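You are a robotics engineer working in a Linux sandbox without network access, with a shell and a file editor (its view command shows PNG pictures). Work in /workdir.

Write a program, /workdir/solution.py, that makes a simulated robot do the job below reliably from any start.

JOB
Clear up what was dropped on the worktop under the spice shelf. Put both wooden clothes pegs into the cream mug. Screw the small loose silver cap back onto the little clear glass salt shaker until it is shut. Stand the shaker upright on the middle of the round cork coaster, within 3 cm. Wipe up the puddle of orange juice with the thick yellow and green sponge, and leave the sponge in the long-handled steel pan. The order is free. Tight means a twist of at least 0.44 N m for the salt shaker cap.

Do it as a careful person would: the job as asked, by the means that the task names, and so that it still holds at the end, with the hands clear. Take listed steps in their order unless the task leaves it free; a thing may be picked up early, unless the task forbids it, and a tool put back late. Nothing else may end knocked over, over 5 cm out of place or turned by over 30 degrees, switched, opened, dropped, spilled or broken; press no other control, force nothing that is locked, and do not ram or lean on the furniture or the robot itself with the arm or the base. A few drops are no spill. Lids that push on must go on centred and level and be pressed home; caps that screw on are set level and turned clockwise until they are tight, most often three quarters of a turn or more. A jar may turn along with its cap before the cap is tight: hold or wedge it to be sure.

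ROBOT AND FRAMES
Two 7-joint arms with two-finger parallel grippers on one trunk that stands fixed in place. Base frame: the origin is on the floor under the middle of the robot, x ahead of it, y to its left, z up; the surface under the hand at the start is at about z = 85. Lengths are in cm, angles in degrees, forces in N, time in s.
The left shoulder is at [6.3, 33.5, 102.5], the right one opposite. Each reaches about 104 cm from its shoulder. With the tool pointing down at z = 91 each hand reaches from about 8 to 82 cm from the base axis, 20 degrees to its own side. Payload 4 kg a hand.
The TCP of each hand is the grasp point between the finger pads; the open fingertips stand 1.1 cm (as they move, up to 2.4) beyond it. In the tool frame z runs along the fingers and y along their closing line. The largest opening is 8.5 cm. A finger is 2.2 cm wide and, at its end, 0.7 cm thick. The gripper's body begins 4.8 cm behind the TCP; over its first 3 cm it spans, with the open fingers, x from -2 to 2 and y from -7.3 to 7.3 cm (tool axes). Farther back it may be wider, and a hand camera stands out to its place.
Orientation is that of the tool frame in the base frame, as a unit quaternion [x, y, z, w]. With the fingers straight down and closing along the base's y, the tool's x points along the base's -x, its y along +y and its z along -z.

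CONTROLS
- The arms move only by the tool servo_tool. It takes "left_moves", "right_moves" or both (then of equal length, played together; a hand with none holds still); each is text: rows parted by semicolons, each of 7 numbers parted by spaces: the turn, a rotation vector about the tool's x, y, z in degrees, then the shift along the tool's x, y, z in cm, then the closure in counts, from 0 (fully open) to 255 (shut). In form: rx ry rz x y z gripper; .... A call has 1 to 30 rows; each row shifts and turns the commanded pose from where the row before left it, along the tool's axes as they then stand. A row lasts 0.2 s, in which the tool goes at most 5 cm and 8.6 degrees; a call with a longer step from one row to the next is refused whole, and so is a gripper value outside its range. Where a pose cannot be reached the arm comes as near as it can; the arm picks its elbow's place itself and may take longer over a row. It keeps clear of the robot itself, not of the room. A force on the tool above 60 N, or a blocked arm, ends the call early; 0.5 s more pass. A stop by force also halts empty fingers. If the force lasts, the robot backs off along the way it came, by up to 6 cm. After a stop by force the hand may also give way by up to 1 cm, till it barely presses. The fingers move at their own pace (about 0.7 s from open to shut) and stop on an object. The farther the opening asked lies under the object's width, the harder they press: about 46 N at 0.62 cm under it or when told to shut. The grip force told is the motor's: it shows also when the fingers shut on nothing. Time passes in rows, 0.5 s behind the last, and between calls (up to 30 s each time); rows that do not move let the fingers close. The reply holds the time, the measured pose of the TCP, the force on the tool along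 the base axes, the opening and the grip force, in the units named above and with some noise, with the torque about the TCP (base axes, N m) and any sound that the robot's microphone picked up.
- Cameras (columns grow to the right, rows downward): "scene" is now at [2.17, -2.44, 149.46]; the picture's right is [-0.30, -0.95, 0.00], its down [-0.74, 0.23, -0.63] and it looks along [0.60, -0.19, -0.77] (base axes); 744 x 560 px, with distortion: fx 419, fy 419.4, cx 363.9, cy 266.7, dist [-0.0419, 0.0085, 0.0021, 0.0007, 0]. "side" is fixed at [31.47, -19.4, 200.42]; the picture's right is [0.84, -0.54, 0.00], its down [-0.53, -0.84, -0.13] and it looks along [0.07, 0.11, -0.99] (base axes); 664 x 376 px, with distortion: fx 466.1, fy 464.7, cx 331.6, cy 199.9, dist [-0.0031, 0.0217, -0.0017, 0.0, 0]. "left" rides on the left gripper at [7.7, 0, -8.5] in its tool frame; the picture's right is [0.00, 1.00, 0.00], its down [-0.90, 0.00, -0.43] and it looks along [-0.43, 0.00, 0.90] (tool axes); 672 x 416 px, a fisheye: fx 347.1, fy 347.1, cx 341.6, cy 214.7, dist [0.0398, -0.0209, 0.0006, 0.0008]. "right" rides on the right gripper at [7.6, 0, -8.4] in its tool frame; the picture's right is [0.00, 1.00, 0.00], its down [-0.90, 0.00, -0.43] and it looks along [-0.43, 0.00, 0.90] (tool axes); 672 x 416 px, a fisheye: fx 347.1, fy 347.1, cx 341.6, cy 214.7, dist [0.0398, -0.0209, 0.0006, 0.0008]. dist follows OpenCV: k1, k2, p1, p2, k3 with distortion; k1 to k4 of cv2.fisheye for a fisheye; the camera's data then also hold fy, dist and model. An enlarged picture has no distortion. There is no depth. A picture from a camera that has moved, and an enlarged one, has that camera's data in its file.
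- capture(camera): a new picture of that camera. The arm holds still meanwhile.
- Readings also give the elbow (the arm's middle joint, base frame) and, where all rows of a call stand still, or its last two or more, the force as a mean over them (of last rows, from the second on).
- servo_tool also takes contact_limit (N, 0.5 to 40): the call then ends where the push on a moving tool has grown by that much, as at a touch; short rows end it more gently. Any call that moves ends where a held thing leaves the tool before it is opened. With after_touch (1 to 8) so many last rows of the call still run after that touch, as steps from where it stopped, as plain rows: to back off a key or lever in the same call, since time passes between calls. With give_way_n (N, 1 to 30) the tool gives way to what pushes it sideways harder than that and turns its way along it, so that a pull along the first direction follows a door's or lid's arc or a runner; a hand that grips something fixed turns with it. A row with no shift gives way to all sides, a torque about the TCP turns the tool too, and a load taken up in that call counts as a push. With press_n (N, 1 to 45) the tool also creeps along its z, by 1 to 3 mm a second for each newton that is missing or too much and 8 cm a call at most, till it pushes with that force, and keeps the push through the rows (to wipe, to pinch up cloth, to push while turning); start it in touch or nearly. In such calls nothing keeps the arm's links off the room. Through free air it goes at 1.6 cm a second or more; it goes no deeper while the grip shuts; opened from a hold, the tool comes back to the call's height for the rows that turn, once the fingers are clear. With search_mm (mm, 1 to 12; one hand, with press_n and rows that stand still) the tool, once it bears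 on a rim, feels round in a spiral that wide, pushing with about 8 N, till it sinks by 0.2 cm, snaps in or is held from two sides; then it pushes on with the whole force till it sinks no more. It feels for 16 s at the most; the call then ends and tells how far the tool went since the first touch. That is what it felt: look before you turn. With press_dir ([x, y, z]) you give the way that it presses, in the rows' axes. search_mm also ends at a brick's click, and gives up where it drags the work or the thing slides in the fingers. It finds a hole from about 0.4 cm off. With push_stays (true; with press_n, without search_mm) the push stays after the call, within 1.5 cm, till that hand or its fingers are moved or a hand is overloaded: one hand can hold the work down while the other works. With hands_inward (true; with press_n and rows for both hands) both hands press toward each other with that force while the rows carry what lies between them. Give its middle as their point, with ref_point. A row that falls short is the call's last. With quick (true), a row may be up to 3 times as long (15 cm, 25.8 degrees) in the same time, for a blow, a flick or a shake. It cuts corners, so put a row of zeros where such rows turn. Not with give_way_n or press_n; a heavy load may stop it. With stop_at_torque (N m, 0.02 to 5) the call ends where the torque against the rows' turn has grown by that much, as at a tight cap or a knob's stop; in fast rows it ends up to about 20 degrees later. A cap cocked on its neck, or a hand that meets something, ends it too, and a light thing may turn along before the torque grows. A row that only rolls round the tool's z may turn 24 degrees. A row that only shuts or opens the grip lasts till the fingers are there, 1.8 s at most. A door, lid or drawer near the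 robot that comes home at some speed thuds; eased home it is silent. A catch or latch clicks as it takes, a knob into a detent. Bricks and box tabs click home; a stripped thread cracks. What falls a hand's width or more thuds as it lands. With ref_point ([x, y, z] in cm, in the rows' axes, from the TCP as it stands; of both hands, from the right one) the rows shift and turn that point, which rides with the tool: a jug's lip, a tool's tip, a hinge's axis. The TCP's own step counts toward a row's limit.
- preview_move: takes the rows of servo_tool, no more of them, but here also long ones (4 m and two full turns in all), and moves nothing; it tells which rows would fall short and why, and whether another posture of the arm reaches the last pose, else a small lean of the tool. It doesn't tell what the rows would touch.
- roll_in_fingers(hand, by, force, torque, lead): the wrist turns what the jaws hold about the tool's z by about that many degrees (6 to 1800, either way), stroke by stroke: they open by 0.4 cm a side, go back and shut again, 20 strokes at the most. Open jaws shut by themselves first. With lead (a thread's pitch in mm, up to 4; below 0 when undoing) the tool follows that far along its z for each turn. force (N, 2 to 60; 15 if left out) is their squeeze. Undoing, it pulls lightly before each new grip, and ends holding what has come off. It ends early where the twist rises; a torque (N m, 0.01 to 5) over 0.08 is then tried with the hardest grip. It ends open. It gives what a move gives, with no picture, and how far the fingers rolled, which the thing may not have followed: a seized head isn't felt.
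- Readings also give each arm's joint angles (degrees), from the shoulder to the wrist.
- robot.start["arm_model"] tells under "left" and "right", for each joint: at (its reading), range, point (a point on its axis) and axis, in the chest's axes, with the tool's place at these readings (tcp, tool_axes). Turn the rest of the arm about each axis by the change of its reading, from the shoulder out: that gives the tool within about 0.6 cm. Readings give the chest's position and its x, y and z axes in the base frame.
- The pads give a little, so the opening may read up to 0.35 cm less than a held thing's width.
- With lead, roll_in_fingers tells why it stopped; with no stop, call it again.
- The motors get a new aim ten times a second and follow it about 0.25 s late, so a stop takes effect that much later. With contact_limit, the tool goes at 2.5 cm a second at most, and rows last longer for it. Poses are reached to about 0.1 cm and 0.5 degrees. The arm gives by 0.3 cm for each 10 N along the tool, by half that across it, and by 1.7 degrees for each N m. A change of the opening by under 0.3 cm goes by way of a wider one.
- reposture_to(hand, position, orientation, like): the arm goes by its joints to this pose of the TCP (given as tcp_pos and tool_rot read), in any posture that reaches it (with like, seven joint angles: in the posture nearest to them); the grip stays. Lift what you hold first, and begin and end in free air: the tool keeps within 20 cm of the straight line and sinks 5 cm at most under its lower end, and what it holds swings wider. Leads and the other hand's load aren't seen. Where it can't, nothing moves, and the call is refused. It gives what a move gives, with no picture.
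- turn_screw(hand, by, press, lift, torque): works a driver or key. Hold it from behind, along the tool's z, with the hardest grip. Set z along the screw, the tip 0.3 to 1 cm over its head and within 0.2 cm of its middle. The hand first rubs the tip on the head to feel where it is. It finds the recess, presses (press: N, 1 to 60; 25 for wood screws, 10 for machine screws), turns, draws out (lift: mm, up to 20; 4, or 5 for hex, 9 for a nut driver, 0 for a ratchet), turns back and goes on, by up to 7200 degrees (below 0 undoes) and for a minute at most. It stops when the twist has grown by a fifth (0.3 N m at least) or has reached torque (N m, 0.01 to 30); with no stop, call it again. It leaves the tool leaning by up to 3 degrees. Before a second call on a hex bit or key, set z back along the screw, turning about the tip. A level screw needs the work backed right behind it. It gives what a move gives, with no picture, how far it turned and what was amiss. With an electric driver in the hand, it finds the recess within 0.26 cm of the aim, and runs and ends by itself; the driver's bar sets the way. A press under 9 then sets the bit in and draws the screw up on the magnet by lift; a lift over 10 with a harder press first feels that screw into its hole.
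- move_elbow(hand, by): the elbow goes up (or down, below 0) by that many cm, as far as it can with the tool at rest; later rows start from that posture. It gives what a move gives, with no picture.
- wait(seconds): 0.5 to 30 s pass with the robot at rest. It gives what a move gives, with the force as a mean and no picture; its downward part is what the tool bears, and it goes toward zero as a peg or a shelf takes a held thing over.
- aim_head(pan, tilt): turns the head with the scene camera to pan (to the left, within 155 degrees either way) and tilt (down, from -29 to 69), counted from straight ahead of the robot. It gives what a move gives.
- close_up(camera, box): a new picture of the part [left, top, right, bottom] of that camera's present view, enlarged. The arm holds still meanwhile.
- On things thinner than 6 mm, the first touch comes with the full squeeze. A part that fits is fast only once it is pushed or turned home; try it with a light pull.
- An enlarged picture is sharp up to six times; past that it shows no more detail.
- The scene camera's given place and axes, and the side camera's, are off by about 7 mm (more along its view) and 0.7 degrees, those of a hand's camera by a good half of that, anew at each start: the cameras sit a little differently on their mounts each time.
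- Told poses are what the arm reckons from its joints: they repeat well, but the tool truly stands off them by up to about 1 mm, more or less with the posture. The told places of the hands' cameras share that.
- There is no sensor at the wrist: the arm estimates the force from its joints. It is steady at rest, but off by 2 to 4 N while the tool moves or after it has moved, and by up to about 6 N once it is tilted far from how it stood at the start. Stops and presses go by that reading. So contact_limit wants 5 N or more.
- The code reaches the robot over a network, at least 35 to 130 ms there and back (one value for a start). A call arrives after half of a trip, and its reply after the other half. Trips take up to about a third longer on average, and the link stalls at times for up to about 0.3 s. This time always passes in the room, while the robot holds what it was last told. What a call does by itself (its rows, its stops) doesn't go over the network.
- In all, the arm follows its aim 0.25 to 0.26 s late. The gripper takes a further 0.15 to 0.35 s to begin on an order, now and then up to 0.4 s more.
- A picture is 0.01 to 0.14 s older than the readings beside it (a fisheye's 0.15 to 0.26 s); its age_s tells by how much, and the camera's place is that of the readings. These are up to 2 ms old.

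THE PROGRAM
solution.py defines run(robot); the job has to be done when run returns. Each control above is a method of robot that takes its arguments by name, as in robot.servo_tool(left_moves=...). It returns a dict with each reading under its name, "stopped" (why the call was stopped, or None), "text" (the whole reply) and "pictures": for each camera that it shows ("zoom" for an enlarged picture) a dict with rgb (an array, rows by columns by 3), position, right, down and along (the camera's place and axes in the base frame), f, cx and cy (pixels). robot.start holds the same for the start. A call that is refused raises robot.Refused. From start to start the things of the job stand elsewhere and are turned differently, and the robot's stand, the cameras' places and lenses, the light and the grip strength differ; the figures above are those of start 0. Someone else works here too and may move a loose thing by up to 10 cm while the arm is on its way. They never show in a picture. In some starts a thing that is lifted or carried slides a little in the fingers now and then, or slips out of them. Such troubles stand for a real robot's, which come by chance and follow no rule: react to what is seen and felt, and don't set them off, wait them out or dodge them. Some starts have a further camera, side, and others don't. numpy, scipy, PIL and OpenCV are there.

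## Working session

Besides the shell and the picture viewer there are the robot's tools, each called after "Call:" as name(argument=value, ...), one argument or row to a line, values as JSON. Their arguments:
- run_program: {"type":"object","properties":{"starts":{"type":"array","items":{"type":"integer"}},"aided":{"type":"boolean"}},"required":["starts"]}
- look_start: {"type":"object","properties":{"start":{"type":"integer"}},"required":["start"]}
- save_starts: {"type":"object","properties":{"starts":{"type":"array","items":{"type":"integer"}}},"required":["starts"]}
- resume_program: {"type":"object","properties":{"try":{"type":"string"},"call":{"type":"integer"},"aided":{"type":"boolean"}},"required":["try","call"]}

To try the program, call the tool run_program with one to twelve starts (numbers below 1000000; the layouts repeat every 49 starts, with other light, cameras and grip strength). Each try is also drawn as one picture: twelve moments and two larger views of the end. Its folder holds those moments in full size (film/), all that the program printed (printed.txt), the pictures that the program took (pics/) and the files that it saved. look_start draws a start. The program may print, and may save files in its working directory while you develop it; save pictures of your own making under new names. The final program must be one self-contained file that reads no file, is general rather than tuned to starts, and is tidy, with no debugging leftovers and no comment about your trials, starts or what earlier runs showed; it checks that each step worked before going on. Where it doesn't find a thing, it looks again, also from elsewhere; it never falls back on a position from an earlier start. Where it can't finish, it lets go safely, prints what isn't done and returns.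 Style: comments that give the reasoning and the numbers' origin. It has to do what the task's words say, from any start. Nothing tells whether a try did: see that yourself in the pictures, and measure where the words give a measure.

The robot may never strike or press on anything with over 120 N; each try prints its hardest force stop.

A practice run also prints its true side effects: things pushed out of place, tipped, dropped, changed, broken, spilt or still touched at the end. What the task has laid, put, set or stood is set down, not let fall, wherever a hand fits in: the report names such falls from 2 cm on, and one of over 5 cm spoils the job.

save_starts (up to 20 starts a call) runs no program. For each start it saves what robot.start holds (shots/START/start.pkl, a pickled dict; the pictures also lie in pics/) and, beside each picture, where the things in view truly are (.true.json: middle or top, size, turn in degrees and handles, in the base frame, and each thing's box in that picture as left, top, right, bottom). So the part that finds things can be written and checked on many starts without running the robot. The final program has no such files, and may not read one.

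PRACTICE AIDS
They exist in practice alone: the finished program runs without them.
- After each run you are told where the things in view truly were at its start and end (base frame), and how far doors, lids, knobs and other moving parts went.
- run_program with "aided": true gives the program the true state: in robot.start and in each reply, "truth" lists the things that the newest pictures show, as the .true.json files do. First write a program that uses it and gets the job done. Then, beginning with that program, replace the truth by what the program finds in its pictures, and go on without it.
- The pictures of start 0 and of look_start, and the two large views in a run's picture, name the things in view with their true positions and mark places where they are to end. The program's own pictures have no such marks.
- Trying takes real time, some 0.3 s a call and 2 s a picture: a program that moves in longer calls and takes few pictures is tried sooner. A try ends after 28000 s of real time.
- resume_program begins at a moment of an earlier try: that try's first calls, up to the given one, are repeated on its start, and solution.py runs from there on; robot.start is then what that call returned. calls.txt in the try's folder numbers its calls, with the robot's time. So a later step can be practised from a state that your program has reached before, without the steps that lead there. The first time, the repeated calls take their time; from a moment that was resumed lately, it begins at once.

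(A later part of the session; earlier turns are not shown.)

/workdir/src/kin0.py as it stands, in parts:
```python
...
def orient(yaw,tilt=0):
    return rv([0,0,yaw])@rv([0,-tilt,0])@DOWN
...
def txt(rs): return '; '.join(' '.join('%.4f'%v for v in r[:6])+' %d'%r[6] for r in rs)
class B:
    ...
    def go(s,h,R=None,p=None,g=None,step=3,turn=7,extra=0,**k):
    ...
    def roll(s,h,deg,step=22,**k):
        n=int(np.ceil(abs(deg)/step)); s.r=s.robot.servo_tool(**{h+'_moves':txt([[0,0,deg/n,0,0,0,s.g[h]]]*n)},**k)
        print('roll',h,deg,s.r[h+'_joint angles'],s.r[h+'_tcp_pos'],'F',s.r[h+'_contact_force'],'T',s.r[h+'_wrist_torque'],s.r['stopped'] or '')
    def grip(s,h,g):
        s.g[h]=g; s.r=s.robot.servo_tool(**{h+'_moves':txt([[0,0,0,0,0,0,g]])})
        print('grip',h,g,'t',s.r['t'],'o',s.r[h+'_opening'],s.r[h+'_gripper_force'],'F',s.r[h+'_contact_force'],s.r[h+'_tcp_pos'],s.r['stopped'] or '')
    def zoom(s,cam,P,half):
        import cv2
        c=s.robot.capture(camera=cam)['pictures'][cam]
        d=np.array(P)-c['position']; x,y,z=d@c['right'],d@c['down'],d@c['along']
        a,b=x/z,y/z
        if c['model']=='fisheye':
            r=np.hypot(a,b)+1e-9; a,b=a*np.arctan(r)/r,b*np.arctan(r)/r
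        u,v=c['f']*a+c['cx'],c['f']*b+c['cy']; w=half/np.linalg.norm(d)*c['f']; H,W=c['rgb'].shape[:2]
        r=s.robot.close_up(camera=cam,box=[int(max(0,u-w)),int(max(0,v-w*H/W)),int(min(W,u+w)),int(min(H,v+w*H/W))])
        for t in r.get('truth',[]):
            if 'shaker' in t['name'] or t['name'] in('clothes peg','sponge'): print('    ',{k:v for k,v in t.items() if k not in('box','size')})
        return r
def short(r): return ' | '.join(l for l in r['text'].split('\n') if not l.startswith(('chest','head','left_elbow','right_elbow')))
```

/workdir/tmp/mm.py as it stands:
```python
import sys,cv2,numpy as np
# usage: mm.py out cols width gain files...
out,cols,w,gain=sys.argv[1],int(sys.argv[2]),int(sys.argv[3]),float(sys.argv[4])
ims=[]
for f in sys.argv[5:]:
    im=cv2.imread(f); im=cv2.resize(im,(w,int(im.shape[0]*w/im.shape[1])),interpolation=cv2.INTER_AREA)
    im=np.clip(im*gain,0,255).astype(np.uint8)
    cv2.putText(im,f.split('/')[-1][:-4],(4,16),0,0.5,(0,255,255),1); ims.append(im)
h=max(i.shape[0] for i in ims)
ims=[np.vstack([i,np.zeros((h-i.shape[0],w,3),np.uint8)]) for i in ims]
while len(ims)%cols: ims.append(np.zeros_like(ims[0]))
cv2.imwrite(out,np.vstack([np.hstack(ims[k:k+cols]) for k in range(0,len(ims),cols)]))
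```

View /workdir/tmp/a.png

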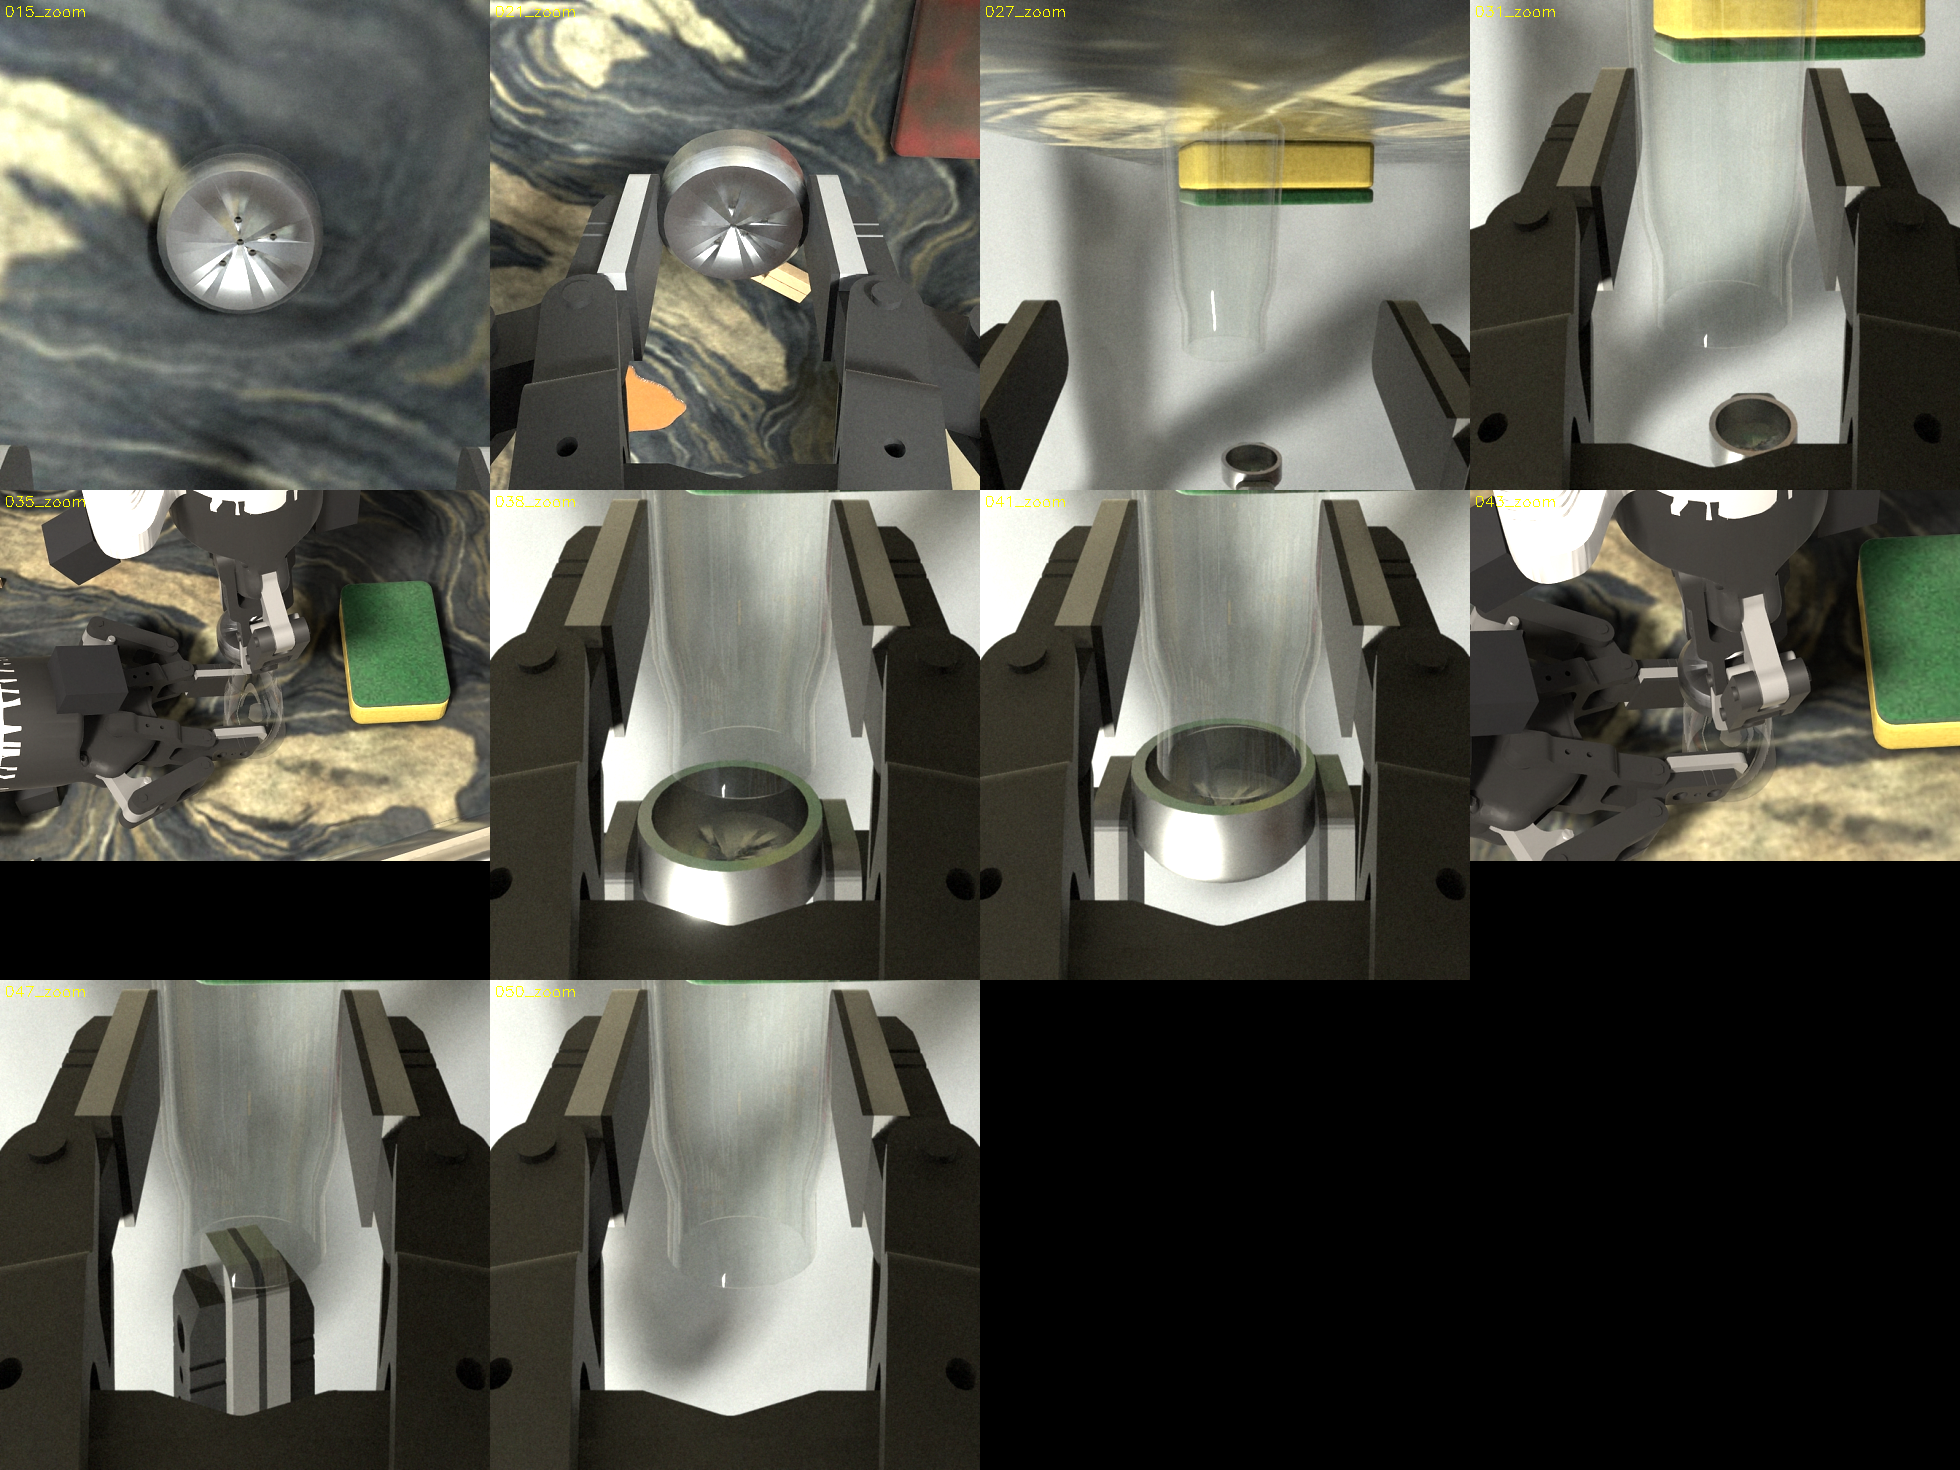

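```bash
cd /workdir; sed -i "s/if 'shaker' in t\['name'\] or t\['name'\] in('clothes peg','sponge')/if any(w in t['name'] for w in WATCH)/" src/kin0.py; cat src/kin0.py > solution.py; cat >> solution.py <<'E'
WATCH=['shaker']
def still(b,h,n=2,**k):
    b.r=b.robot.servo_tool(**{h+'_moves':txt([[0,0,0,0,0,0,b.g[h]]]*n)},**k); print(short(b.r))
def run(robot):
    b=B(robot)
    S=np.array([32.4,-10.4]); C=np.array([39,6.3])
    b.go('left',orient(90),[36,28,110],turn=8)
    b.go('right',orient(0),[*C,98],g=90)
    b.go('right',orient(0),[*C,87.6],step=1.5)
    b.grip('right',255)
    b.go('right',None,[*C,100])
    b.go('right',orient(90),[34,-22,106],turn=8)
    R=orient(90,-75); z=R[:,2]; P=np.r_[S,88.3]
    b.go('left',R,P-z*8+[0,0,6],g=40)
    b.go('left',R,P-z*8)
    b.zoom('left',[*S,89],8)
    b.go('left',R,P-z*1.0,step=1.5)
    b.grip('left',255)
    b.zoom('left',[*S,91],5)
    b.go('right',orient(90),[*S,100])
    b.go('right',orient(90),[S[0]+.2,S[1]+.15,96])
    b.zoom('left',[*S,93],5)
    b.go('right',orient(90),[S[0]+.2,S[1]+.15,93],step=0.2,contact_limit=6)
    b.zoom('scene',[*S,94],12)
    still(b,'right',3,press_n=10,search_mm=5)
    b.zoom('left',[*S,93],5)
    b.roll('right',-45,step=10,press_n=6)
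    b.zoom('left',[*S,93],5)
    for k in range(3):
        b.roll('right',30,step=10,press_n=6,stop_at_torque=0.5)
    b.zoom('left',[*S,93],5)
    b.zoom('scene',[*S,94],12)
E
```

```text
(no output)
```

Call:
run_program(
  starts=[0],
  aided=true,
)

```text
start 0: the program ran to its end; ended at 50 s after 34 calls; force stops 0; side effects: salt shaker is still touched; salt shaker cap is still touched; sponge was laid on the spill, not wiped over it; picture: runs/007_start0/film.png
truly, at the start (base frame, cm): clothes peg middle [26.7, 8.4, 85.5], turned 103.0 degrees; mug middle [62.2, 18.9, 89.7], turned 23.0 degrees; clothes peg middle [51.1, 7.4, 85.5], turned 57.0 degrees; salt shaker middle [32.4, -10.4, 88.9], turned 42.0 degrees; coaster top [37.1, -45.6, 85.6], turned -62.0 degrees; sponge middle [34.9, -21.1, 86.6]; milk pan middle [60.8, -30.9, 89.9], turned -73.0 degrees; salt shaker cap middle [39.0, 6.3, 85.7], turned -90.0 degrees; scouring pad middle [37.0, 19.3, 85.5], turned -2.0 degrees; clothes peg leg middle [25.9, 9.0, 85.5], turned to -0.0 degrees (shut 0.0, open 11.0); clothes peg leg middle [50.9, 8.3, 85.5], turned to -0.0 degrees (shut 0.0, open 11.0); coaster middle [37.1, -45.6, 85.3], turned -62.0 degrees; spice jar middle [69.7, -25.0, 137.2], turned -50.0 degrees; spice jar middle [68.7, -16.0, 137.2], turned -90.0 degrees; tea tin middle [71.7, -39.0, 139.6], turned -82.0 degrees; lid middle [77.5, -17.7, 105.1], turned -90.0 degrees
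truly, at the end (base frame, cm): clothes peg middle [26.7, 8.4, 85.5], turned 103.0 degrees; mug middle [62.2, 18.9, 89.7], turned 23.0 degrees; clothes peg middle [51.1, 7.4, 85.5], turned 57.0 degrees; salt shaker middle [32.0, -10.3, 88.9], turned 55.0 degrees; coaster top [37.1, -45.6, 85.6], turned -62.0 degrees; sponge middle [34.9, -21.1, 86.6]; milk pan middle [60.8, -30.9, 89.9], turned -73.0 degrees; salt shaker cap middle [32.0, -10.4, 92.7], turned -74.0 degrees; clothes peg leg middle [25.9, 9.0, 85.5], turned to -0.0 degrees (shut 0.0, open 11.0); sink unit cupboard drawer middle [47.4, -19.2, 72.8], slid to 0.0 (shut 0.0, open 47.5); clothes peg leg middle [50.9, 8.3, 85.5], turned to -0.0 degrees (shut 0.0, open 11.0); scouring pad middle [37.0, 19.3, 85.5], turned -2.0 degrees; coaster middle [37.1, -45.6, 85.3], turned -62.0 degrees
truly, parts that move: clothes peg leg turns from 0 (shut) to 11 (open) degrees: -0 at the start, -0 to -0 on the way, -0 at the end; clothes peg leg turns from 0 (shut) to 11 (open) degrees: -0 at the start, -0 to -0 on the way, -0 at the end; sink unit cupboard drawer slides from 0 (shut) to 475 (open) mm: 0 at the start, 0 to 0 on the way, 0 at the end
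_top_z': [85.0, 92.8]}
     {'name': 'salt shaker cap', 'centre': [32.6, -10.3, 93.5], 'yaw': 0.0, 'tilt': 0, 'foot_top_z': [92.8, 94.1]}
t: 43.6 | left_tcp_pos: [32.06, -9.6, 88.62] | left_tool_rot: [-0.556, 0.562, -0.432, -0.434] | left_contact_force: [0.7, -3.9, 1.0] | left_mean force: [1.09, -2.78, 1.58] | left_wrist_torque: [0.14, -0.14, -0.23] | left_opening: 3.88 | left_gripper_force: 45.5 | left_joint angles: [51.6, 59.4, 35.2, 136.0, -118.8, 106.1, 173.9] | right_tcp_pos: [32.05, -10.49, 94.72] | right_tool_rot: [-0.689, 0.725, -0.003, -0.002] | right_contact_force: [0.3, -2.1, 0.4] | right_mean force: [-0.28, -2.42, 7.65] | right_wrist_torque: [0.27, -0.17, -0.06] | right_opening: 3.64 | right_gripper_force: 45.9 | right_joint angles: [-10.9, 55.7, -101.5, 111.3, 54.0, 87.5, 164.2] | right joints allow a turn about the tool's z of: [360.0, -30.0] | the right tool went since the first touch: [-0.55, -0.28, -0.66] | stops so far: 1 | stopped in row 3 (right hand): it sank and bears again, or is held from two sides; the commanded pose is now the measured one
     {'name': 'salt shaker', 'centre': [32.0, -10.6, 88.9], 'yaw': 41.0, 'tilt': 1, 'foot_top_z': [85.0, 92.8]}
     {'name': 'salt shaker cap', 'centre': [32.0, -10.6, 92.8], 'yaw': -3.0, 'tilt': 1, 'foot_top_z': [92.1, 93.5]}
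roll right -45 [0.4, 78.2, -123.9, 112.0, 64.4, 115.4, 175.6] [32.02, -10.45, 94.68] F [1.0, -0.9, 4.7] T [0.4, -0.18, -0.52] 
     {'name': 'salt shaker', 'centre': [32.0, -10.4, 88.9], 'yaw': 56.0, 'tilt': 1, 'foot_top_z': [85.0, 92.9]}
     {'name': 'salt shaker cap', 'centre': [32.0, -10.4, 92.8], 'yaw': 15.0, 'tilt': 1, 'foot_top_z': [92.1, 93.5]}
roll right 30 [-2.0, 74.6, -119.7, 111.8, 63.2, 110.4, 150.3] [32.01, -10.41, 94.64] F [-0.5, -0.6, 5.5] T [0.3, -0.01, 0.01] 
roll right 30 [-5.5, 69.2, -114.1, 111.7, 61.0, 102.8, 124.8] [32.01, -10.43, 94.6] F [0.0, -1.4, 6.0] T [0.36, -0.22, -0.08] 
roll right 30 [-8.5, 63.3, -108.5, 111.8, 58.4, 95.2, 99.6] [31.99, -10.41, 94.56] F [0.8, 1.5, 2.0] T [0.15, 0.01, 0.02] 
     {'name': 'salt shaker', 'centre': [32.0, -10.3, 88.9], 'yaw': 55.0, 'tilt': 1, 'foot_top_z': [85.0, 92.8]}
     {'name': 'salt shaker cap', 'centre': [32.0, -10.4, 92.7], 'yaw': -74.0, 'tilt': 1, 'foot_top_z': [92.0, 93.4]}
     {'name': 'salt shaker', 'centre': [32.0, -10.3, 88.9], 'yaw': 55.0, 'tilt': 1, 'foot_top_z': [85.0, 92.8]}
     {'name': 'salt shaker cap', 'centre': [32.0, -10.4, 92.7], 'yaw': -74.0, 'tilt': 1, 'foot_top_z': [92.0, 93.4]}
```

```bash
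cd /workdir; D=$(ls -d runs/* | tail -1); cut -c1-900 $D/printed.txt | tail -n +6 | head -50; python3 tmp/mm.py tmp/a.png 4 490 1.5 $D/pics/*_zoom.png; tail -3 $D/calls.txt
```

```text
go right 12 t 15.8 real 5.4 at [ 34.52 -17.37 105.32] err [ 0.52  4.63 -0.68] [  0.2  -0.6 -10.4] q [-27.4, 48.1, -112.7, 101.2, 44.5, 98.5, 173.3] F [-0.2, -1.0, -0.6] T [0.09, -0.12, 0.01] o 3.64 45.8 stopped in row 12 (right hand): the arm was blocked (forearm on something outside); the commanded pose is now the measured one 
go left 12 t 19.4 real 4.1 at [32.47 -2.62 96.37] err [ 0.07  0.05 -0.  ] [ 0.2  0.1 -0.3] q [27.0, 38.5, 20.2, 140.2, -100.1, 86.4, 174.6] F [1.2, -3.0, 1.7] T [0.21, -0.14, -0.22] o 7.24 0.1  
go left 3 t 20.9 real 2.2 at [32.51 -2.85 92.45] err [ 0.11 -0.18  2.08] [0.2 0.2 0.1] q [49.0, 58.4, 52.2, 141.1, -103.2, 117.2, 175.1] F [1.0, -2.1, 0.2] T [0.17, -0.13, -0.36] o 7.24 0.0  
     {'name': 'salt shaker', 'centre': [32.4, -10.4, 88.9], 'yaw': 42.0, 'tilt': 0, 'foot_top_z': [85.0, 92.8]}
     {'name': 'salt shaker cap', 'centre': [34.5, -17.5, 103.4], 'yaw': -10.0, 'tilt': 0, 'foot_top_z': [102.7, 104.1]}
go left 6 t 22.8 real 2.2 at [32.34 -9.45 88.56] err [-0.06 -0.02  0.  ] [-0.2 -0.2 -0.1] q [51.4, 59.3, 35.4, 135.9, -118.8, 105.8, 173.6] F [2.1, -2.9, 1.2] T [0.29, -0.07, -0.45] o 7.24 0.1  
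grip left 255 t 24.2 o 3.88 45.9 F [2.1, -2.9, 1.2] [32.33, -9.44, 88.59] 
     {'name': 'salt shaker', 'centre': [32.3, -10.4, 88.9], 'yaw': 41.0, 'tilt': 0, 'foot_top_z': [85.0, 92.8]}
     {'name': 'salt shaker cap', 'centre': [34.5, -17.4, 103.4], 'yaw': -10.0, 'tilt': 0, 'foot_top_z': [102.7, 104.1]}
go right 4 t 25.6 real 1.8 at [ 32.43 -10.42 100.04] err [ 0.03 -0.02  0.04] [-0.  -0.3  0.2] q [-11.8, 53.2, -107.1, 104.9, 50.4, 94.3, 169.7] F [0.1, -1.5, 1.6] T [0.06, -0.04, -0.13] o 3.64 45.6  
go right 2 t 26.6 real 1.7 at [ 32.56 -10.24  95.9 ] err [-0.04  0.01 -0.1 ] [0.2 0.2 0.2] q [-11.1, 56.4, -103.6, 109.3, 53.9, 89.8, 167.7] F [0.6, -1.9, 1.8] T [0.27, -0.16, 0.17] o 3.64 45.8  
     {'name': 'salt shaker', 'centre': [32.3, -10.4, 88.9], 'yaw': 41.0, 'tilt': 0, 'foot_top_z': [85.0, 92.8]}
     {'name': 'salt shaker cap', 'centre': [32.6, -10.3, 94.0], 'yaw': 0.0, 'tilt': 0, 'foot_top_z': [93.3, 94.7]}
go right 15 t 28.5 real 2.1 at [ 32.61 -10.24  95.38] err [0.01 0.01 2.38] [0.2 0.2 0. ] q [-11.0, 56.7, -103.0, 109.8, 54.4, 89.3, 167.4] F [-0.9, -0.4, 2.7] T [0.05, -0.39, 0.11] o 3.64 46.0 stopped in row 6 (right hand): the force on the tool changed by as much as was asked; the commanded pose now lies on the row's line, as far along as the tool got 
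     {'name': 'salt shaker', 'centre': [32.3, -10.4, 88.9], 'yaw': 41.0, 'tilt': 0, 'foot_top_z': [85.0, 92.8]}
     {'name': 'salt shaker cap', 'centre': [32.6, -10.3, 93.5], 'yaw': 0.0, 'tilt': 0, 'foot_top_z': [92.8, 94.1]}
t: 43.6 | left_tcp_pos: [32.06, -9.6, 88.62] | left_tool_rot: [-0.556, 0.562, -0.432, -0.434] | left_contact_force: [0.7, -3.9, 1.0] | left_mean force: [1.09, -2.78, 1.58] | left_wrist_torque: [0.14, -0.14, -0.23] | left_opening: 3.88 | left_gripper_force: 45.5 | left_joint angles: [51.6, 59.4, 35.2, 136.0, -118.8, 106.1, 173.9] | right_tcp_pos: [32.05, -10.49, 94.72] | right_tool_rot: [-0.689, 0.725, -0.003, -0.002] | right_contact_force: [0.3, -2.1, 0.4] | right_mean force: [-0.28, -2.42, 7.65] | right_wrist_torque: [0.27, -0.17, -0.06] | right_opening: 3.64 | right_gripper_force: 45.9 | right_joint angles: [-10.9, 55.7, -101.5, 111.3, 54.0, 87.5, 164.2] | right joints allow a turn about the tool's z of: [360.0, -30.0] | the right tool went since the first touch: [-0.55, -0.28, -0.66] | stops so far: 1 | stopped in row 3 (right hand): it sank and bears again, or is held from two sides;
     {'name': 'salt shaker', 'centre': [32.0, -10.6, 88.9], 'yaw': 41.0, 'tilt': 1, 'foot_top_z': [85.0, 92.8]}
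     {'name': 'salt shaker cap', 'centre': [32.0, -10.6, 92.8], 'yaw': -3.0, 'tilt': 1, 'foot_top_z': [92.1, 93.5]}
roll right -45 [0.4, 78.2, -123.9, 112.0, 64.4, 115.4, 175.6] [32.02, -10.45, 94.68] F [1.0, -0.9, 4.7] T [0.4, -0.18, -0.52] 
     {'name': 'salt shaker', 'centre': [32.0, -10.4, 88.9], 'yaw': 56.0, 'tilt': 1, 'foot_top_z': [85.0, 92.9]}
     {'name': 'salt shaker cap', 'centre': [32.0, -10.4, 92.8], 'yaw': 15.0, 'tilt': 1, 'foot_top_z': [92.1, 93.5]}
roll right 30 [-2.0, 74.6, -119.7, 111.8, 63.2, 110.4, 150.3] [32.01, -10.41, 94.64] F [-0.5, -0.6, 5.5] T [0.3, -0.01, 0.01] 
roll right 30 [-5.5, 69.2, -114.1, 111.7, 61.0, 102.8, 124.8] [32.01, -10.43, 94.6] F [0.0, -1.4, 6.0] T [0.36, -0.22, -0.08] 
roll right 30 [-8.5, 63.3, -108.5, 111.8, 58.4, 95.2, 99.6] [31.99, -10.41, 94.56] F [0.8, 1.5, 2.0] T [0.15, 0.01, 0.02] 
     {'name': 'salt shaker', 'centre': [32.0, -10.3, 88.9], 'yaw': 55.0, 'tilt': 1, 'foot_top_z': [85.0, 92.8]}
     {'name': 'salt shaker cap', 'centre': [32.0, -10.4, 92.7], 'yaw': -74.0, 'tilt': 1, 'foot_top_z': [92.0, 93.4]}
     {'name': 'salt shaker', 'centre': [32.0, -10.3, 88.9], 'yaw': 55.0, 'tilt': 1, 'foot_top_z': [85.0, 92.8]}
     {'name': 'salt shaker cap', 'centre': [32.0, -10.4, 92.7], 'yaw': -74.0, 'tilt': 1, 'foot_top_z': [92.0, 93.4]}
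32 49.5 s close_up
33 49.5 s capture
34 49.6 s close_up
```

View /workdir/tmp/a.png

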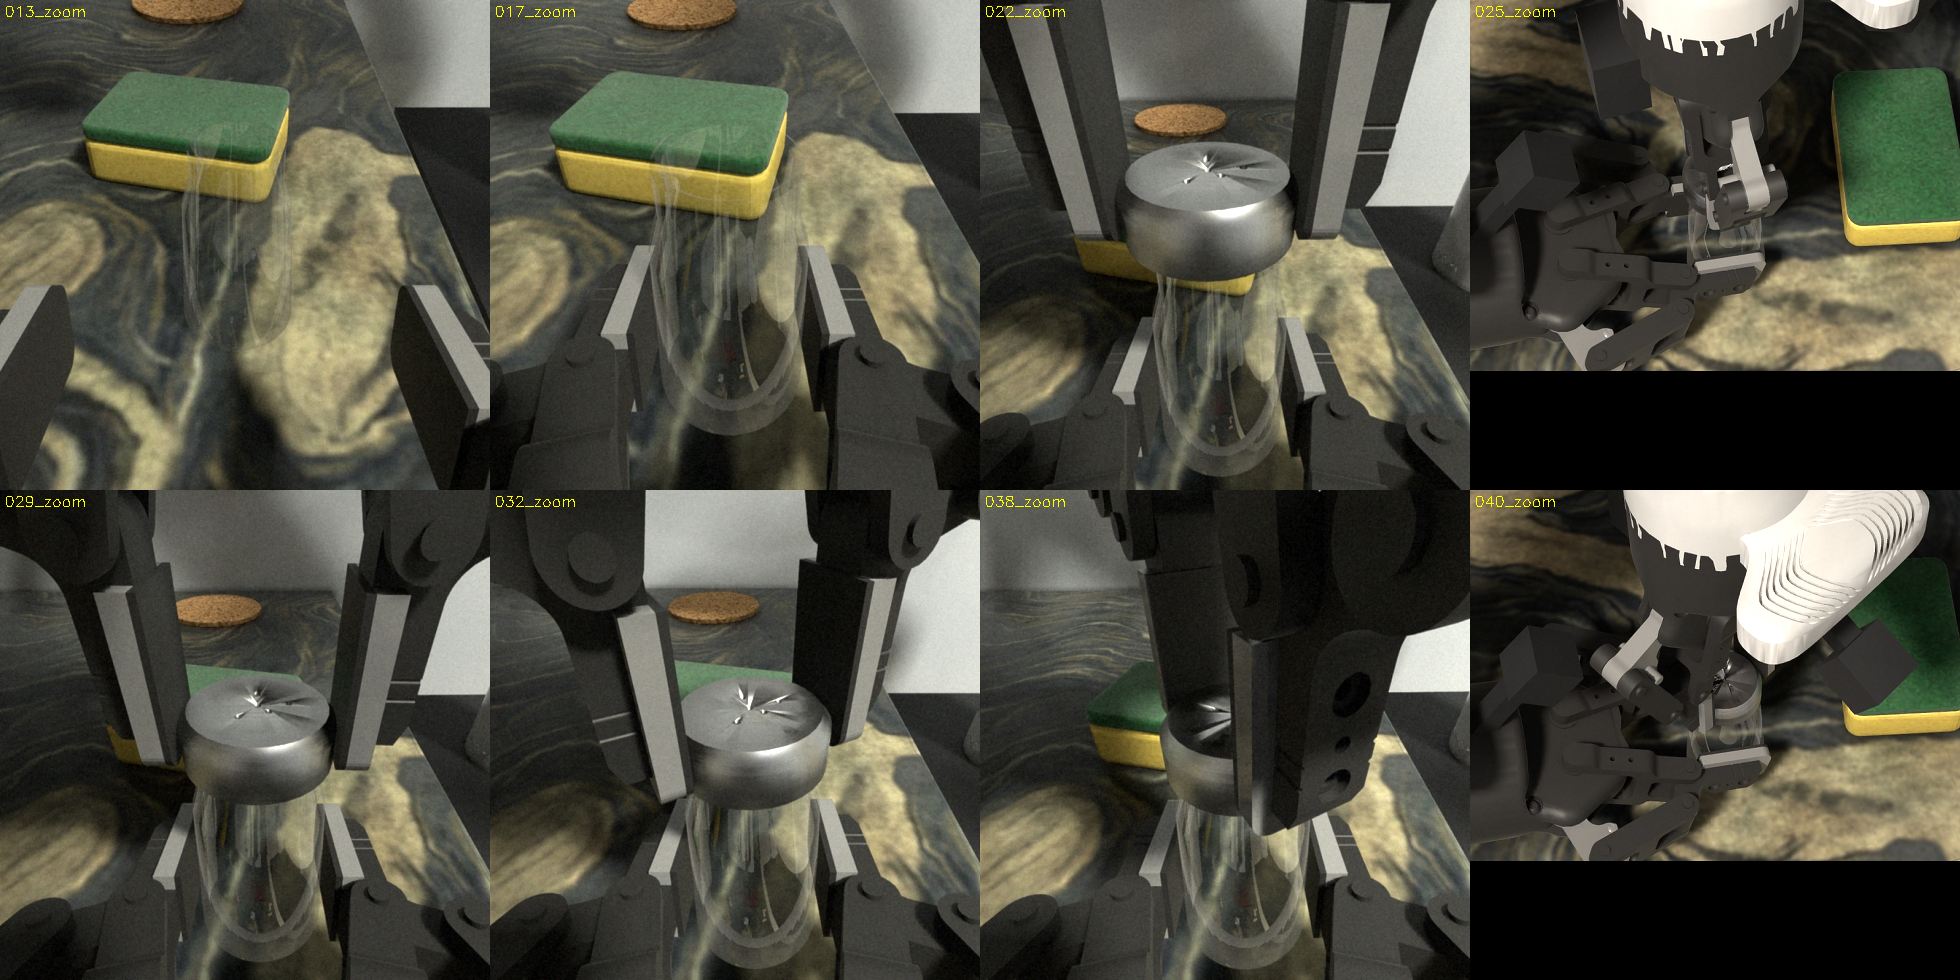

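```bash
cd /workdir; cat src/kin0.py > solution.py; cat >> solution.py <<'E'
WATCH=['shaker']
def tr(b):
    print('      ',[(t['name'][-3:],t['centre'],t['yaw'],t['tilt']) for t in b.r['truth'] if 'shaker' in t['name']],'LT',b.r['left_wrist_torque'],b.r['left_tool_rot'],b.r['right_tool_rot'])
def run(robot):
    b=B(robot); b.g={'left':255,'right':255}
    b.r=robot.wait(seconds=0.5); tr(b)
    for s in range(4):
        b.grip('right',110); b.roll('right',-60,step=20); tr(b); b.grip('right',255); tr(b)
        for k in range(4):
            b.roll('right',15,step=5,press_n=5,stop_at_torque=1.0); tr(b)
    b.zoom('left',[32,-10.4,93],5)
E
```

```text
(no output)
```

Call:
resume_program(
  try="runs/007_start0",
  call=34,
  aided=true,
)

```text
start 0: the program ran to its end; ended at 89 s after 31 calls; force stops 0; side effects: salt shaker is still touched; salt shaker cap is still touched; sponge was laid on the spill, not wiped over it; picture: runs/008_start0/film.png
truly, at the start (base frame, cm): clothes peg middle [26.7, 8.4, 85.5], turned 103.0 degrees; mug middle [62.2, 18.9, 89.7], turned 23.0 degrees; clothes peg middle [51.1, 7.4, 85.5], turned 57.0 degrees; salt shaker middle [32.4, -10.4, 88.9], turned 42.0 degrees; coaster top [37.1, -45.6, 85.6], turned -62.0 degrees; sponge middle [34.9, -21.1, 86.6]; milk pan middle [60.8, -30.9, 89.9], turned -73.0 degrees; salt shaker cap middle [39.0, 6.3, 85.7], turned -90.0 degrees; scouring pad middle [37.0, 19.3, 85.5], turned -2.0 degrees; clothes peg leg middle [25.9, 9.0, 85.5], turned to -0.0 degrees (shut 0.0, open 11.0); clothes peg leg middle [50.9, 8.3, 85.5], turned to -0.0 degrees (shut 0.0, open 11.0); coaster middle [37.1, -45.6, 85.3], turned -62.0 degrees; spice jar middle [69.7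, -25.0, 137.2], turned -50.0 degrees; spice jar middle [68.7, -16.0, 137.2], turned -90.0 degrees; tea tin middle [71.7, -39.0, 139.6], turned -82.0 degrees; lid middle [77.5, -17.7, 105.1], turned -90.0 degrees
truly, at the end (base frame, cm): clothes peg middle [26.7, 8.4, 85.5], turned 103.0 degrees; mug middle [62.2, 18.9, 89.7], turned 23.0 degrees; clothes peg middle [51.1, 7.4, 85.5], turned 57.0 degrees; salt shaker middle [32.1, -10.3, 88.9], turned 54.0 degrees; coaster top [37.1, -45.6, 85.6], turned -62.0 degrees; sponge middle [34.9, -21.1, 86.6]; milk pan middle [60.8, -30.9, 89.9], turned -73.0 degrees; salt shaker cap middle [32.1, -10.3, 92.5], turned 109.0 degrees; clothes peg leg middle [25.9, 9.0, 85.5], turned to -0.0 degrees (shut 0.0, open 11.0); sink unit cupboard drawer middle [47.4, -19.2, 72.8], slid to 0.0 (shut 0.0, open 47.5); clothes peg leg middle [50.9, 8.3, 85.5], turned to -0.0 degrees (shut 0.0, open 11.0); scouring pad middle [37.0, 19.3, 85.5], turned -2.0 degrees; coaster middle [37.1, -45.6, 85.3], turned -62.0 degrees
truly, parts that move: clothes peg leg turns from 0 (shut) to 11 (open) degrees: -0 at the start, -0 to -0 on the way, -0 at the end; clothes peg leg turns from 0 (shut) to 11 (open) degrees: -0 at the start, -0 to -0 on the way, -0 at the end; sink unit cupboard drawer slides from 0 (shut) to 475 (open) mm: 0 at the start, 0 to 0 on the way, 0 at the end
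.1, -10.2, 88.9], 55.0, 0), ('cap', [32.1, -10.3, 92.5], 122.0, 0)] LT [0.21, -0.1, -0.61] [-0.553, 0.565, -0.431, -0.435] [-0.377, 0.926, -0.001, -0.001]
roll right 15 [-8.4, 62.8, -106.7, 112.6, 58.5, 93.7, 100.9] [31.84, -10.4, 93.78] F [-4.3, -0.3, 5.3] T [0.02, -0.36, 0.78] 
       [('ker', [32.1, -10.3, 88.9], 54.0, 0), ('cap', [32.1, -10.3, 92.5], 111.0, 0)] LT [0.23, -0.04, -0.92] [-0.552, 0.567, -0.428, -0.437] [-0.26, 0.966, -0.001, -0.001]
grip right 110 t 80.6 o 4.89 0.1 F [-1.2, -1.6, 0.7] [31.83, -10.41, 93.78] 
roll right -60 [-3.0, 74.2, -117.4, 112.9, 63.5, 107.7, 150.9] [31.95, -10.53, 93.56] F [-1.4, -1.1, -0.2] T [0.06, -0.29, 0.13] 
       [('ker', [32.1, -10.3, 88.9], 55.0, 0), ('cap', [32.1, -10.3, 92.5], 113.0, 0)] LT [-0.12, -0.06, -0.44] [-0.556, 0.562, -0.432, -0.435] [-0.7, 0.714, -0.001, -0.001]
grip right 255 t 84.0 o 3.6 45.5 F [-1.9, -1.3, -0.3] [32.0, -10.51, 93.59] 
       [('ker', [32.0, -10.3, 88.9], 55.0, 0), ('cap', [32.0, -10.3, 92.5], 113.0, 0)] LT [0.05, 0.0, -0.48] [-0.556, 0.562, -0.432, -0.435] [-0.7, 0.714, -0.002, -0.001]
roll right 15 [-4.5, 71.6, -114.8, 113.1, 62.7, 104.2, 138.7] [31.93, -10.47, 93.52] F [-0.5, -0.9, 4.5] T [-0.1, -0.18, 0.62] 
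       [('ker', [32.0, -10.3, 88.9], 54.0, 0), ('cap', [32.0, -10.3, 92.5], 111.0, 0)] LT [-0.06, 0.04, -1.12] [-0.55, 0.567, -0.428, -0.439] [-0.607, 0.794, -0.002, 0.0]
roll right 15 [-6.1, 68.9, -112.0, 113.0, 61.4, 100.4, 126.0] [31.9, -10.51, 93.47] F [-2.9, -0.8, 2.3] T [0.2, -0.16, 0.2] 
       [('ker', [32.0, -10.3, 88.9], 54.0, 0), ('cap', [32.0, -10.3, 92.5], 109.0, 0)] LT [0.17, 0.12, -0.88] [-0.552, 0.566, -0.428, -0.438] [-0.498, 0.867, 0.0, -0.001]
roll right 15 [-7.4, 66.1, -109.3, 113.2, 60.4, 96.7, 113.3] [31.87, -10.46, 93.38] F [-3.8, 0.5, 5.1] T [0.14, -0.09, 0.67] 
       [('ker', [32.0, -10.3, 88.9], 53.0, 0), ('cap', [32.0, -10.3, 92.5], 109.0, 0)] LT [0.16, 0.11, -1.14] [-0.551, 0.567, -0.427, -0.439] [-0.383, 0.924, 0.0, 0.0]
roll right 15 [-8.6, 63.1, -106.3, 113.1, 58.9, 93.0, 100.6] [31.86, -10.42, 93.33] F [-5.6, -0.4, 5.0] T [0.18, -0.44, 0.52] 
       [('ker', [32.1, -10.3, 88.9], 54.0, 0), ('cap', [32.1, -10.3, 92.5], 109.0, 0)] LT [0.25, 0.16, -0.95] [-0.553, 0.565, -0.428, -0.438] [-0.257, 0.966, 0.0, -0.001]
     {'name': 'salt shaker', 'centre': [32.1, -10.3, 88.9], 'yaw': 54.0, 'tilt': 0, 'foot_top_z': [85.0, 92.8]}
     {'name': 'salt shaker cap', 'centre': [32.1, -10.3, 92.5], 'yaw': 109.0, 'tilt': 0, 'foot_top_z': [91.8, 93.2]}
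```

```bash
cd /workdir; D=$(ls -d runs/* | tail -1); cut -c1-250 $D/printed.txt | head -60
```

```text
       [('ker', [32.0, -10.3, 88.9], 55.0, 1), ('cap', [32.0, -10.4, 92.7], -74.0, 1)] LT [0.17, -0.11, -0.53] [-0.554, 0.563, -0.433, -0.434] [-0.25, 0.968, 0.002, 0.0]
grip right 110 t 52.6 o 4.89 0.0 F [-1.3, -0.8, -2.0] [32.03, -10.38, 94.54] 
roll right -60 [-2.4, 74.6, -119.0, 112.0, 63.1, 109.6, 150.6] [31.97, -10.52, 94.26] F [0.7, -3.1, 0.7] T [0.42, 0.13, -0.09] 
       [('ker', [32.1, -10.3, 88.9], 55.0, 1), ('cap', [32.1, -10.3, 92.7], -74.0, 1)] LT [-0.01, -0.02, -0.33] [-0.555, 0.562, -0.432, -0.435] [-0.701, 0.713, 0.001, -0.003]
grip right 255 t 56.0 o 3.6 46.0 F [3.1, -4.2, 2.8] [32.0, -10.55, 94.34] 
       [('ker', [32.0, -10.3, 88.9], 55.0, 0), ('cap', [32.0, -10.3, 92.7], -74.0, 0)] LT [0.13, -0.11, -0.47] [-0.554, 0.562, -0.433, -0.434] [-0.7, 0.714, -0.004, -0.001]
roll right 15 [-3.9, 71.6, -115.9, 111.8, 62.0, 105.9, 137.8] [31.97, -10.52, 94.33] F [-1.1, -3.2, 3.6] T [0.27, -0.28, 0.08] 
       [('ker', [32.0, -10.3, 88.9], 55.0, 0), ('cap', [32.0, -10.3, 92.7], -89.0, 0)] LT [0.01, -0.01, -0.51] [-0.555, 0.562, -0.432, -0.436] [-0.601, 0.799, -0.003, -0.004]
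roll right 15 [-5.5, 68.8, -113.2, 111.9, 60.9, 102.1, 125.0] [31.9, -10.48, 94.28] F [1.7, -3.0, 3.5] T [0.13, 0.08, -0.05] 
       [('ker', [32.0, -10.3, 88.9], 55.0, 0), ('cap', [32.0, -10.3, 92.7], -104.0, 0)] LT [0.14, -0.06, -0.45] [-0.554, 0.562, -0.433, -0.435] [-0.492, 0.871, -0.002, -0.003]
roll right 15 [-7.0, 65.9, -110.3, 111.9, 59.5, 98.4, 112.3] [31.89, -10.45, 94.27] F [-1.1, -0.6, 5.2] T [0.38, 0.14, 0.15] 
       [('ker', [32.1, -10.3, 88.9], 55.0, 0), ('cap', [32.1, -10.3, 92.6], -119.0, 0)] LT [0.03, 0.0, -0.59] [-0.555, 0.562, -0.433, -0.434] [-0.373, 0.928, -0.002, -0.003]
roll right 15 [-8.5, 62.8, -107.6, 112.0, 58.1, 94.5, 99.6] [31.86, -10.42, 94.26] F [-2.3, -1.1, 4.6] T [0.53, 0.03, -0.05] 
       [('ker', [32.1, -10.3, 88.9], 55.0, 0), ('cap', [32.1, -10.3, 92.6], -134.0, 0)] LT [0.08, -0.04, -0.61] [-0.555, 0.563, -0.432, -0.435] [-0.249, 0.969, 0.0, -0.002]
grip right 110 t 62.1 o 4.91 0.0 F [-1.0, -2.3, -0.1] [31.86, -10.42, 94.26] 
roll right -60 [-2.8, 74.2, -118.4, 112.2, 63.0, 108.8, 150.9] [31.95, -10.54, 94.15] F [-0.8, -0.4, -0.2] T [-0.03, -0.22, -0.01] 
       [('ker', [32.1, -10.3, 88.9], 55.0, 0), ('cap', [32.1, -10.3, 92.6], -134.0, 0)] LT [0.13, -0.06, -0.4] [-0.556, 0.561, -0.433, -0.434] [-0.7, 0.714, 0.0, -0.002]
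grip right 255 t 65.5 o 3.64 45.4 F [0.1, -1.3, 2.8] [32.0, -10.54, 94.18] 
       [('ker', [32.0, -10.3, 88.9], 55.0, 0), ('cap', [32.0, -10.3, 92.6], -134.0, 0)] LT [0.13, -0.14, -0.37] [-0.555, 0.562, -0.433, -0.435] [-0.7, 0.715, -0.003, -0.001]
roll right 15 [-4.3, 71.3, -115.4, 112.1, 62.0, 105.1, 138.0] [31.95, -10.51, 94.16] F [-1.2, -2.0, 5.1] T [0.07, -0.32, -0.04] 
       [('ker', [32.0, -10.3, 88.9], 55.0, 0), ('cap', [32.0, -10.3, 92.6], -149.0, 0)] LT [0.06, -0.17, -0.31] [-0.554, 0.562, -0.432, -0.435] [-0.6, 0.8, -0.003, -0.002]
roll right 15 [-5.8, 68.6, -112.6, 112.0, 60.8, 101.5, 125.7] [31.92, -10.5, 94.14] F [-2.5, -1.4, 6.5] T [0.02, -0.22, -0.13] 
       [('ker', [32.0, -10.3, 88.9], 55.0, 0), ('cap', [32.1, -10.3, 92.6], -164.0, 0)] LT [-0.05, -0.11, -0.34] [-0.555, 0.562, -0.432, -0.436] [-0.494, 0.869, -0.002, -0.004]
roll right 15 [-7.3, 65.6, -109.9, 112.2, 59.6, 97.6, 112.8] [31.88, -10.47, 94.12] F [-3.2, -2.1, 4.0] T [0.25, -0.28, 0.03] 
       [('ker', [32.1, -10.3, 88.9], 55.0, 0), ('cap', [32.1, -10.3, 92.6], -179.0, 0)] LT [-0.04, -0.27, -0.32] [-0.555, 0.563, -0.432, -0.434] [-0.375, 0.927, -0.001, -0.001]
roll right 15 [-8.7, 62.4, -107.1, 112.5, 58.2, 93.6, 99.9] [31.84, -10.41, 94.09] F [-3.4, 0.2, 8.1] T [0.14, -0.14, -0.03] 
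       [('ker', [32.1, -10.3, 88.9], 55.0, 0), ('cap', [32.1, -10.3, 92.5], 166.0, 0)] LT [0.02, -0.19, -0.44] [-0.555, 0.562, -0.433, -0.434] [-0.25, 0.968, 0.0, 0.001]
grip right 110 t 71.6 o 4.91 0.1 F [-1.5, -1.8, 1.1] [31.83, -10.41, 94.1] 
roll right -60 [-2.9, 74.3, -118.0, 112.6, 63.3, 108.3, 151.0] [31.93, -10.56, 93.85] F [-0.7, -2.3, -2.3] T [0.38, -0.07, -0.07] 
       [('ker', [32.1, -10.3, 88.9], 55.0, 0), ('cap', [32.1, -10.3, 92.6], 166.0, 0)] LT [0.13, -0.16, -0.34] [-0.556, 0.561, -0.433, -0.434] [-0.702, 0.713, -0.001, -0.002]
grip right 255 t 74.5 o 3.6 45.7 F [-0.8, -2.3, -2.1] [32.01, -10.56, 93.86] 
       [('ker', [32.0, -10.3, 88.9], 55.0, 0), ('cap', [32.0, -10.3, 92.6], 166.0, 0)] LT [0.05, -0.14, -0.32] [-0.555, 0.562, -0.432, -0.435] [-0.701, 0.713, -0.002, -0.002]
roll right 15 [-4.4, 71.4, -115.0, 112.5, 62.3, 104.6, 138.0] [31.94, -10.55, 93.84] F [-1.3, -3.2, 6.4] T [0.34, 0.01, -0.01] 
       [('ker', [32.0, -10.3, 88.9], 55.0, 0), ('cap', [32.0, -10.3, 92.5], 151.0, 0)] LT [0.11, -0.12, -0.41] [-0.555, 0.562, -0.432, -0.435] [-0.601, 0.799, -0.002, -0.002]
roll right 15 [-6.0, 68.6, -112.2, 112.4, 61.0, 100.9, 125.3] [31.93, -10.51, 93.83] F [-1.3, -2.1, 5.3] T [0.19, -0.12, -0.05] 
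       [('ker', [32.1, -10.3, 88.9], 55.0, 0), ('cap', [32.1, -10.3, 92.5], 136.0, 0)] LT [0.12, 0.02, -0.53] [-0.555, 0.562, -0.432, -0.435] [-0.49, 0.872, -0.001, -0.003]
roll right 15 [-7.3, 65.7, -109.5, 112.6, 59.8, 97.2, 112.9] [31.87, -10.45, 93.82] F [-2.6, 0.3, 3.3] T [0.07, 0.02, 0.24] 
       [('ker', [32.1, -10.2, 88.9], 55.0, 0), ('cap', [32.1, -10.3, 92.5], 122.0, 0)] LT [0.21, -0.1, -0.61] [-0.553, 0.565, -0.431, -0.435] [-0.377, 0.926, -0.001, -0.001]
roll right 15 [-8.4, 62.8, -106.7, 112.6, 58.5, 93.7, 100.9] [31.84, -10.4, 93.78] F [-4.3, -0.3, 5.3] T [0.02, -0.36, 0.78] 
       [('ker', [32.1, -10.3, 88.9], 54.0, 0), ('cap', [32.1, -10.3, 92.5], 111.0, 0)] LT [0.23, -0.04, -0.92] [-0.552, 0.567, -0.428, -0.437] [-0.26, 0.966, -0.001, -0.001]
grip right 110 t 80.6 o 4.89 0.1 F [-1.2, -1.6, 0.7] [31.83, -10.41, 93.78] 
roll right -60 [-3.0, 74.2, -117.4, 112.9, 63.5, 107.7, 150.9] [31.95, -10.53, 93.56] F [-1.4, -1.1, -0.2] T [0.06, -0.29, 0.13] 
       [('ker', [32.1, -10.3, 88.9], 55.0, 0), ('cap', [32.1, -10.3, 92.5], 113.0, 0)] LT [-0.12, -0.06, -0.44] [-0.556, 0.562, -0.432, -0.435] [-0.7, 0.714, -0.001, -0.001]
grip right 255 t 84.0 o 3.6 45.5 F [-1.9, -1.3, -0.3] [32.0, -10.51, 93.59] 
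       [('ker', [32.0, -10.3, 88.9], 55.0, 0), ('cap', [32.0, -10.3, 92.5], 113.0, 0)] LT [0.05, 0.0, -0.48] [-0.556, 0.562, -0.432, -0.435] [-0.7, 0.714, -0.002, -0.001]
roll right 15 [-4.5, 71.6, -114.8, 113.1, 62.7, 104.2, 138.7] [31.93, -10.47, 93.52] F [-0.5, -0.9, 4.5] T [-0.1, -0.18, 0.62] 
       [('ker', [32.0, -10.3, 88.9], 54.0, 0), ('cap', [32.0, -10.3, 92.5], 111.0, 0)] LT [-0.06, 0.04, -1.12] [-0.55, 0.567, -0.428, -0.439] [-0.607, 0.794, -0.002, 0.0]
roll right 15 [-6.1, 68.9, -112.0, 113.0, 61.4, 100.4, 126.0] [31.9, -10.51, 93.47] F [-2.9, -0.8, 2.3] T [0.2, -0.16, 0.2] 
       [('ker', [32.0, -10.3, 88.9], 54.0, 0), ('cap', [32.0, -10.3, 92.5], 109.0, 0)] LT [0.17, 0.12, -0.88] [-0.552, 0.566, -0.428, -0.438] [-0.498, 0.867, 0.0, -0.001]
roll right 15 [-7.4, 66.1, -109.3, 113.2, 60.4, 96.7, 113.3] [31.87, -10.46, 93.38] F [-3.8, 0.5, 5.1] T [0.14, -0.09, 0.67] 
       [('ker', [32.0, -10.3, 88.9], 53.0, 0), ('cap', [32.0, -10.3, 92.5], 109.0, 0)] LT [0.16, 0.11, -1.14] [-0.551, 0.567, -0.427, -0.439] [-0.383, 0.924, 0.0, 0.0]
roll right 15 [-8.6, 63.1, -106.3, 113.1, 58.9, 93.0, 100.6] [31.86, -10.42, 93.33] F [-5.6, -0.4, 5.0] T [0.18, -0.44, 0.52] 
       [('ker', [32.1, -10.3, 88.9], 54.0, 0), ('cap', [32.1, -10.3, 92.5], 109.0, 0)] LT [0.25, 0.16, -0.95] [-0.553, 0.565, -0.428, -0.438] [-0.257, 0.966, 0.0, -0.001]
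     {'name': 'salt shaker', 'centre': [32.1, -10.3, 88.9], 'yaw': 54.0, 'tilt': 0, 'foot_top_z': [85.0, 92.8]}
     {'name': 'salt shaker cap', 'centre': [32.1, -10.3, 92.5], 'yaw': 109.0, 'tilt': 0, 'foot_top_z': [91.8, 93.2]}
```

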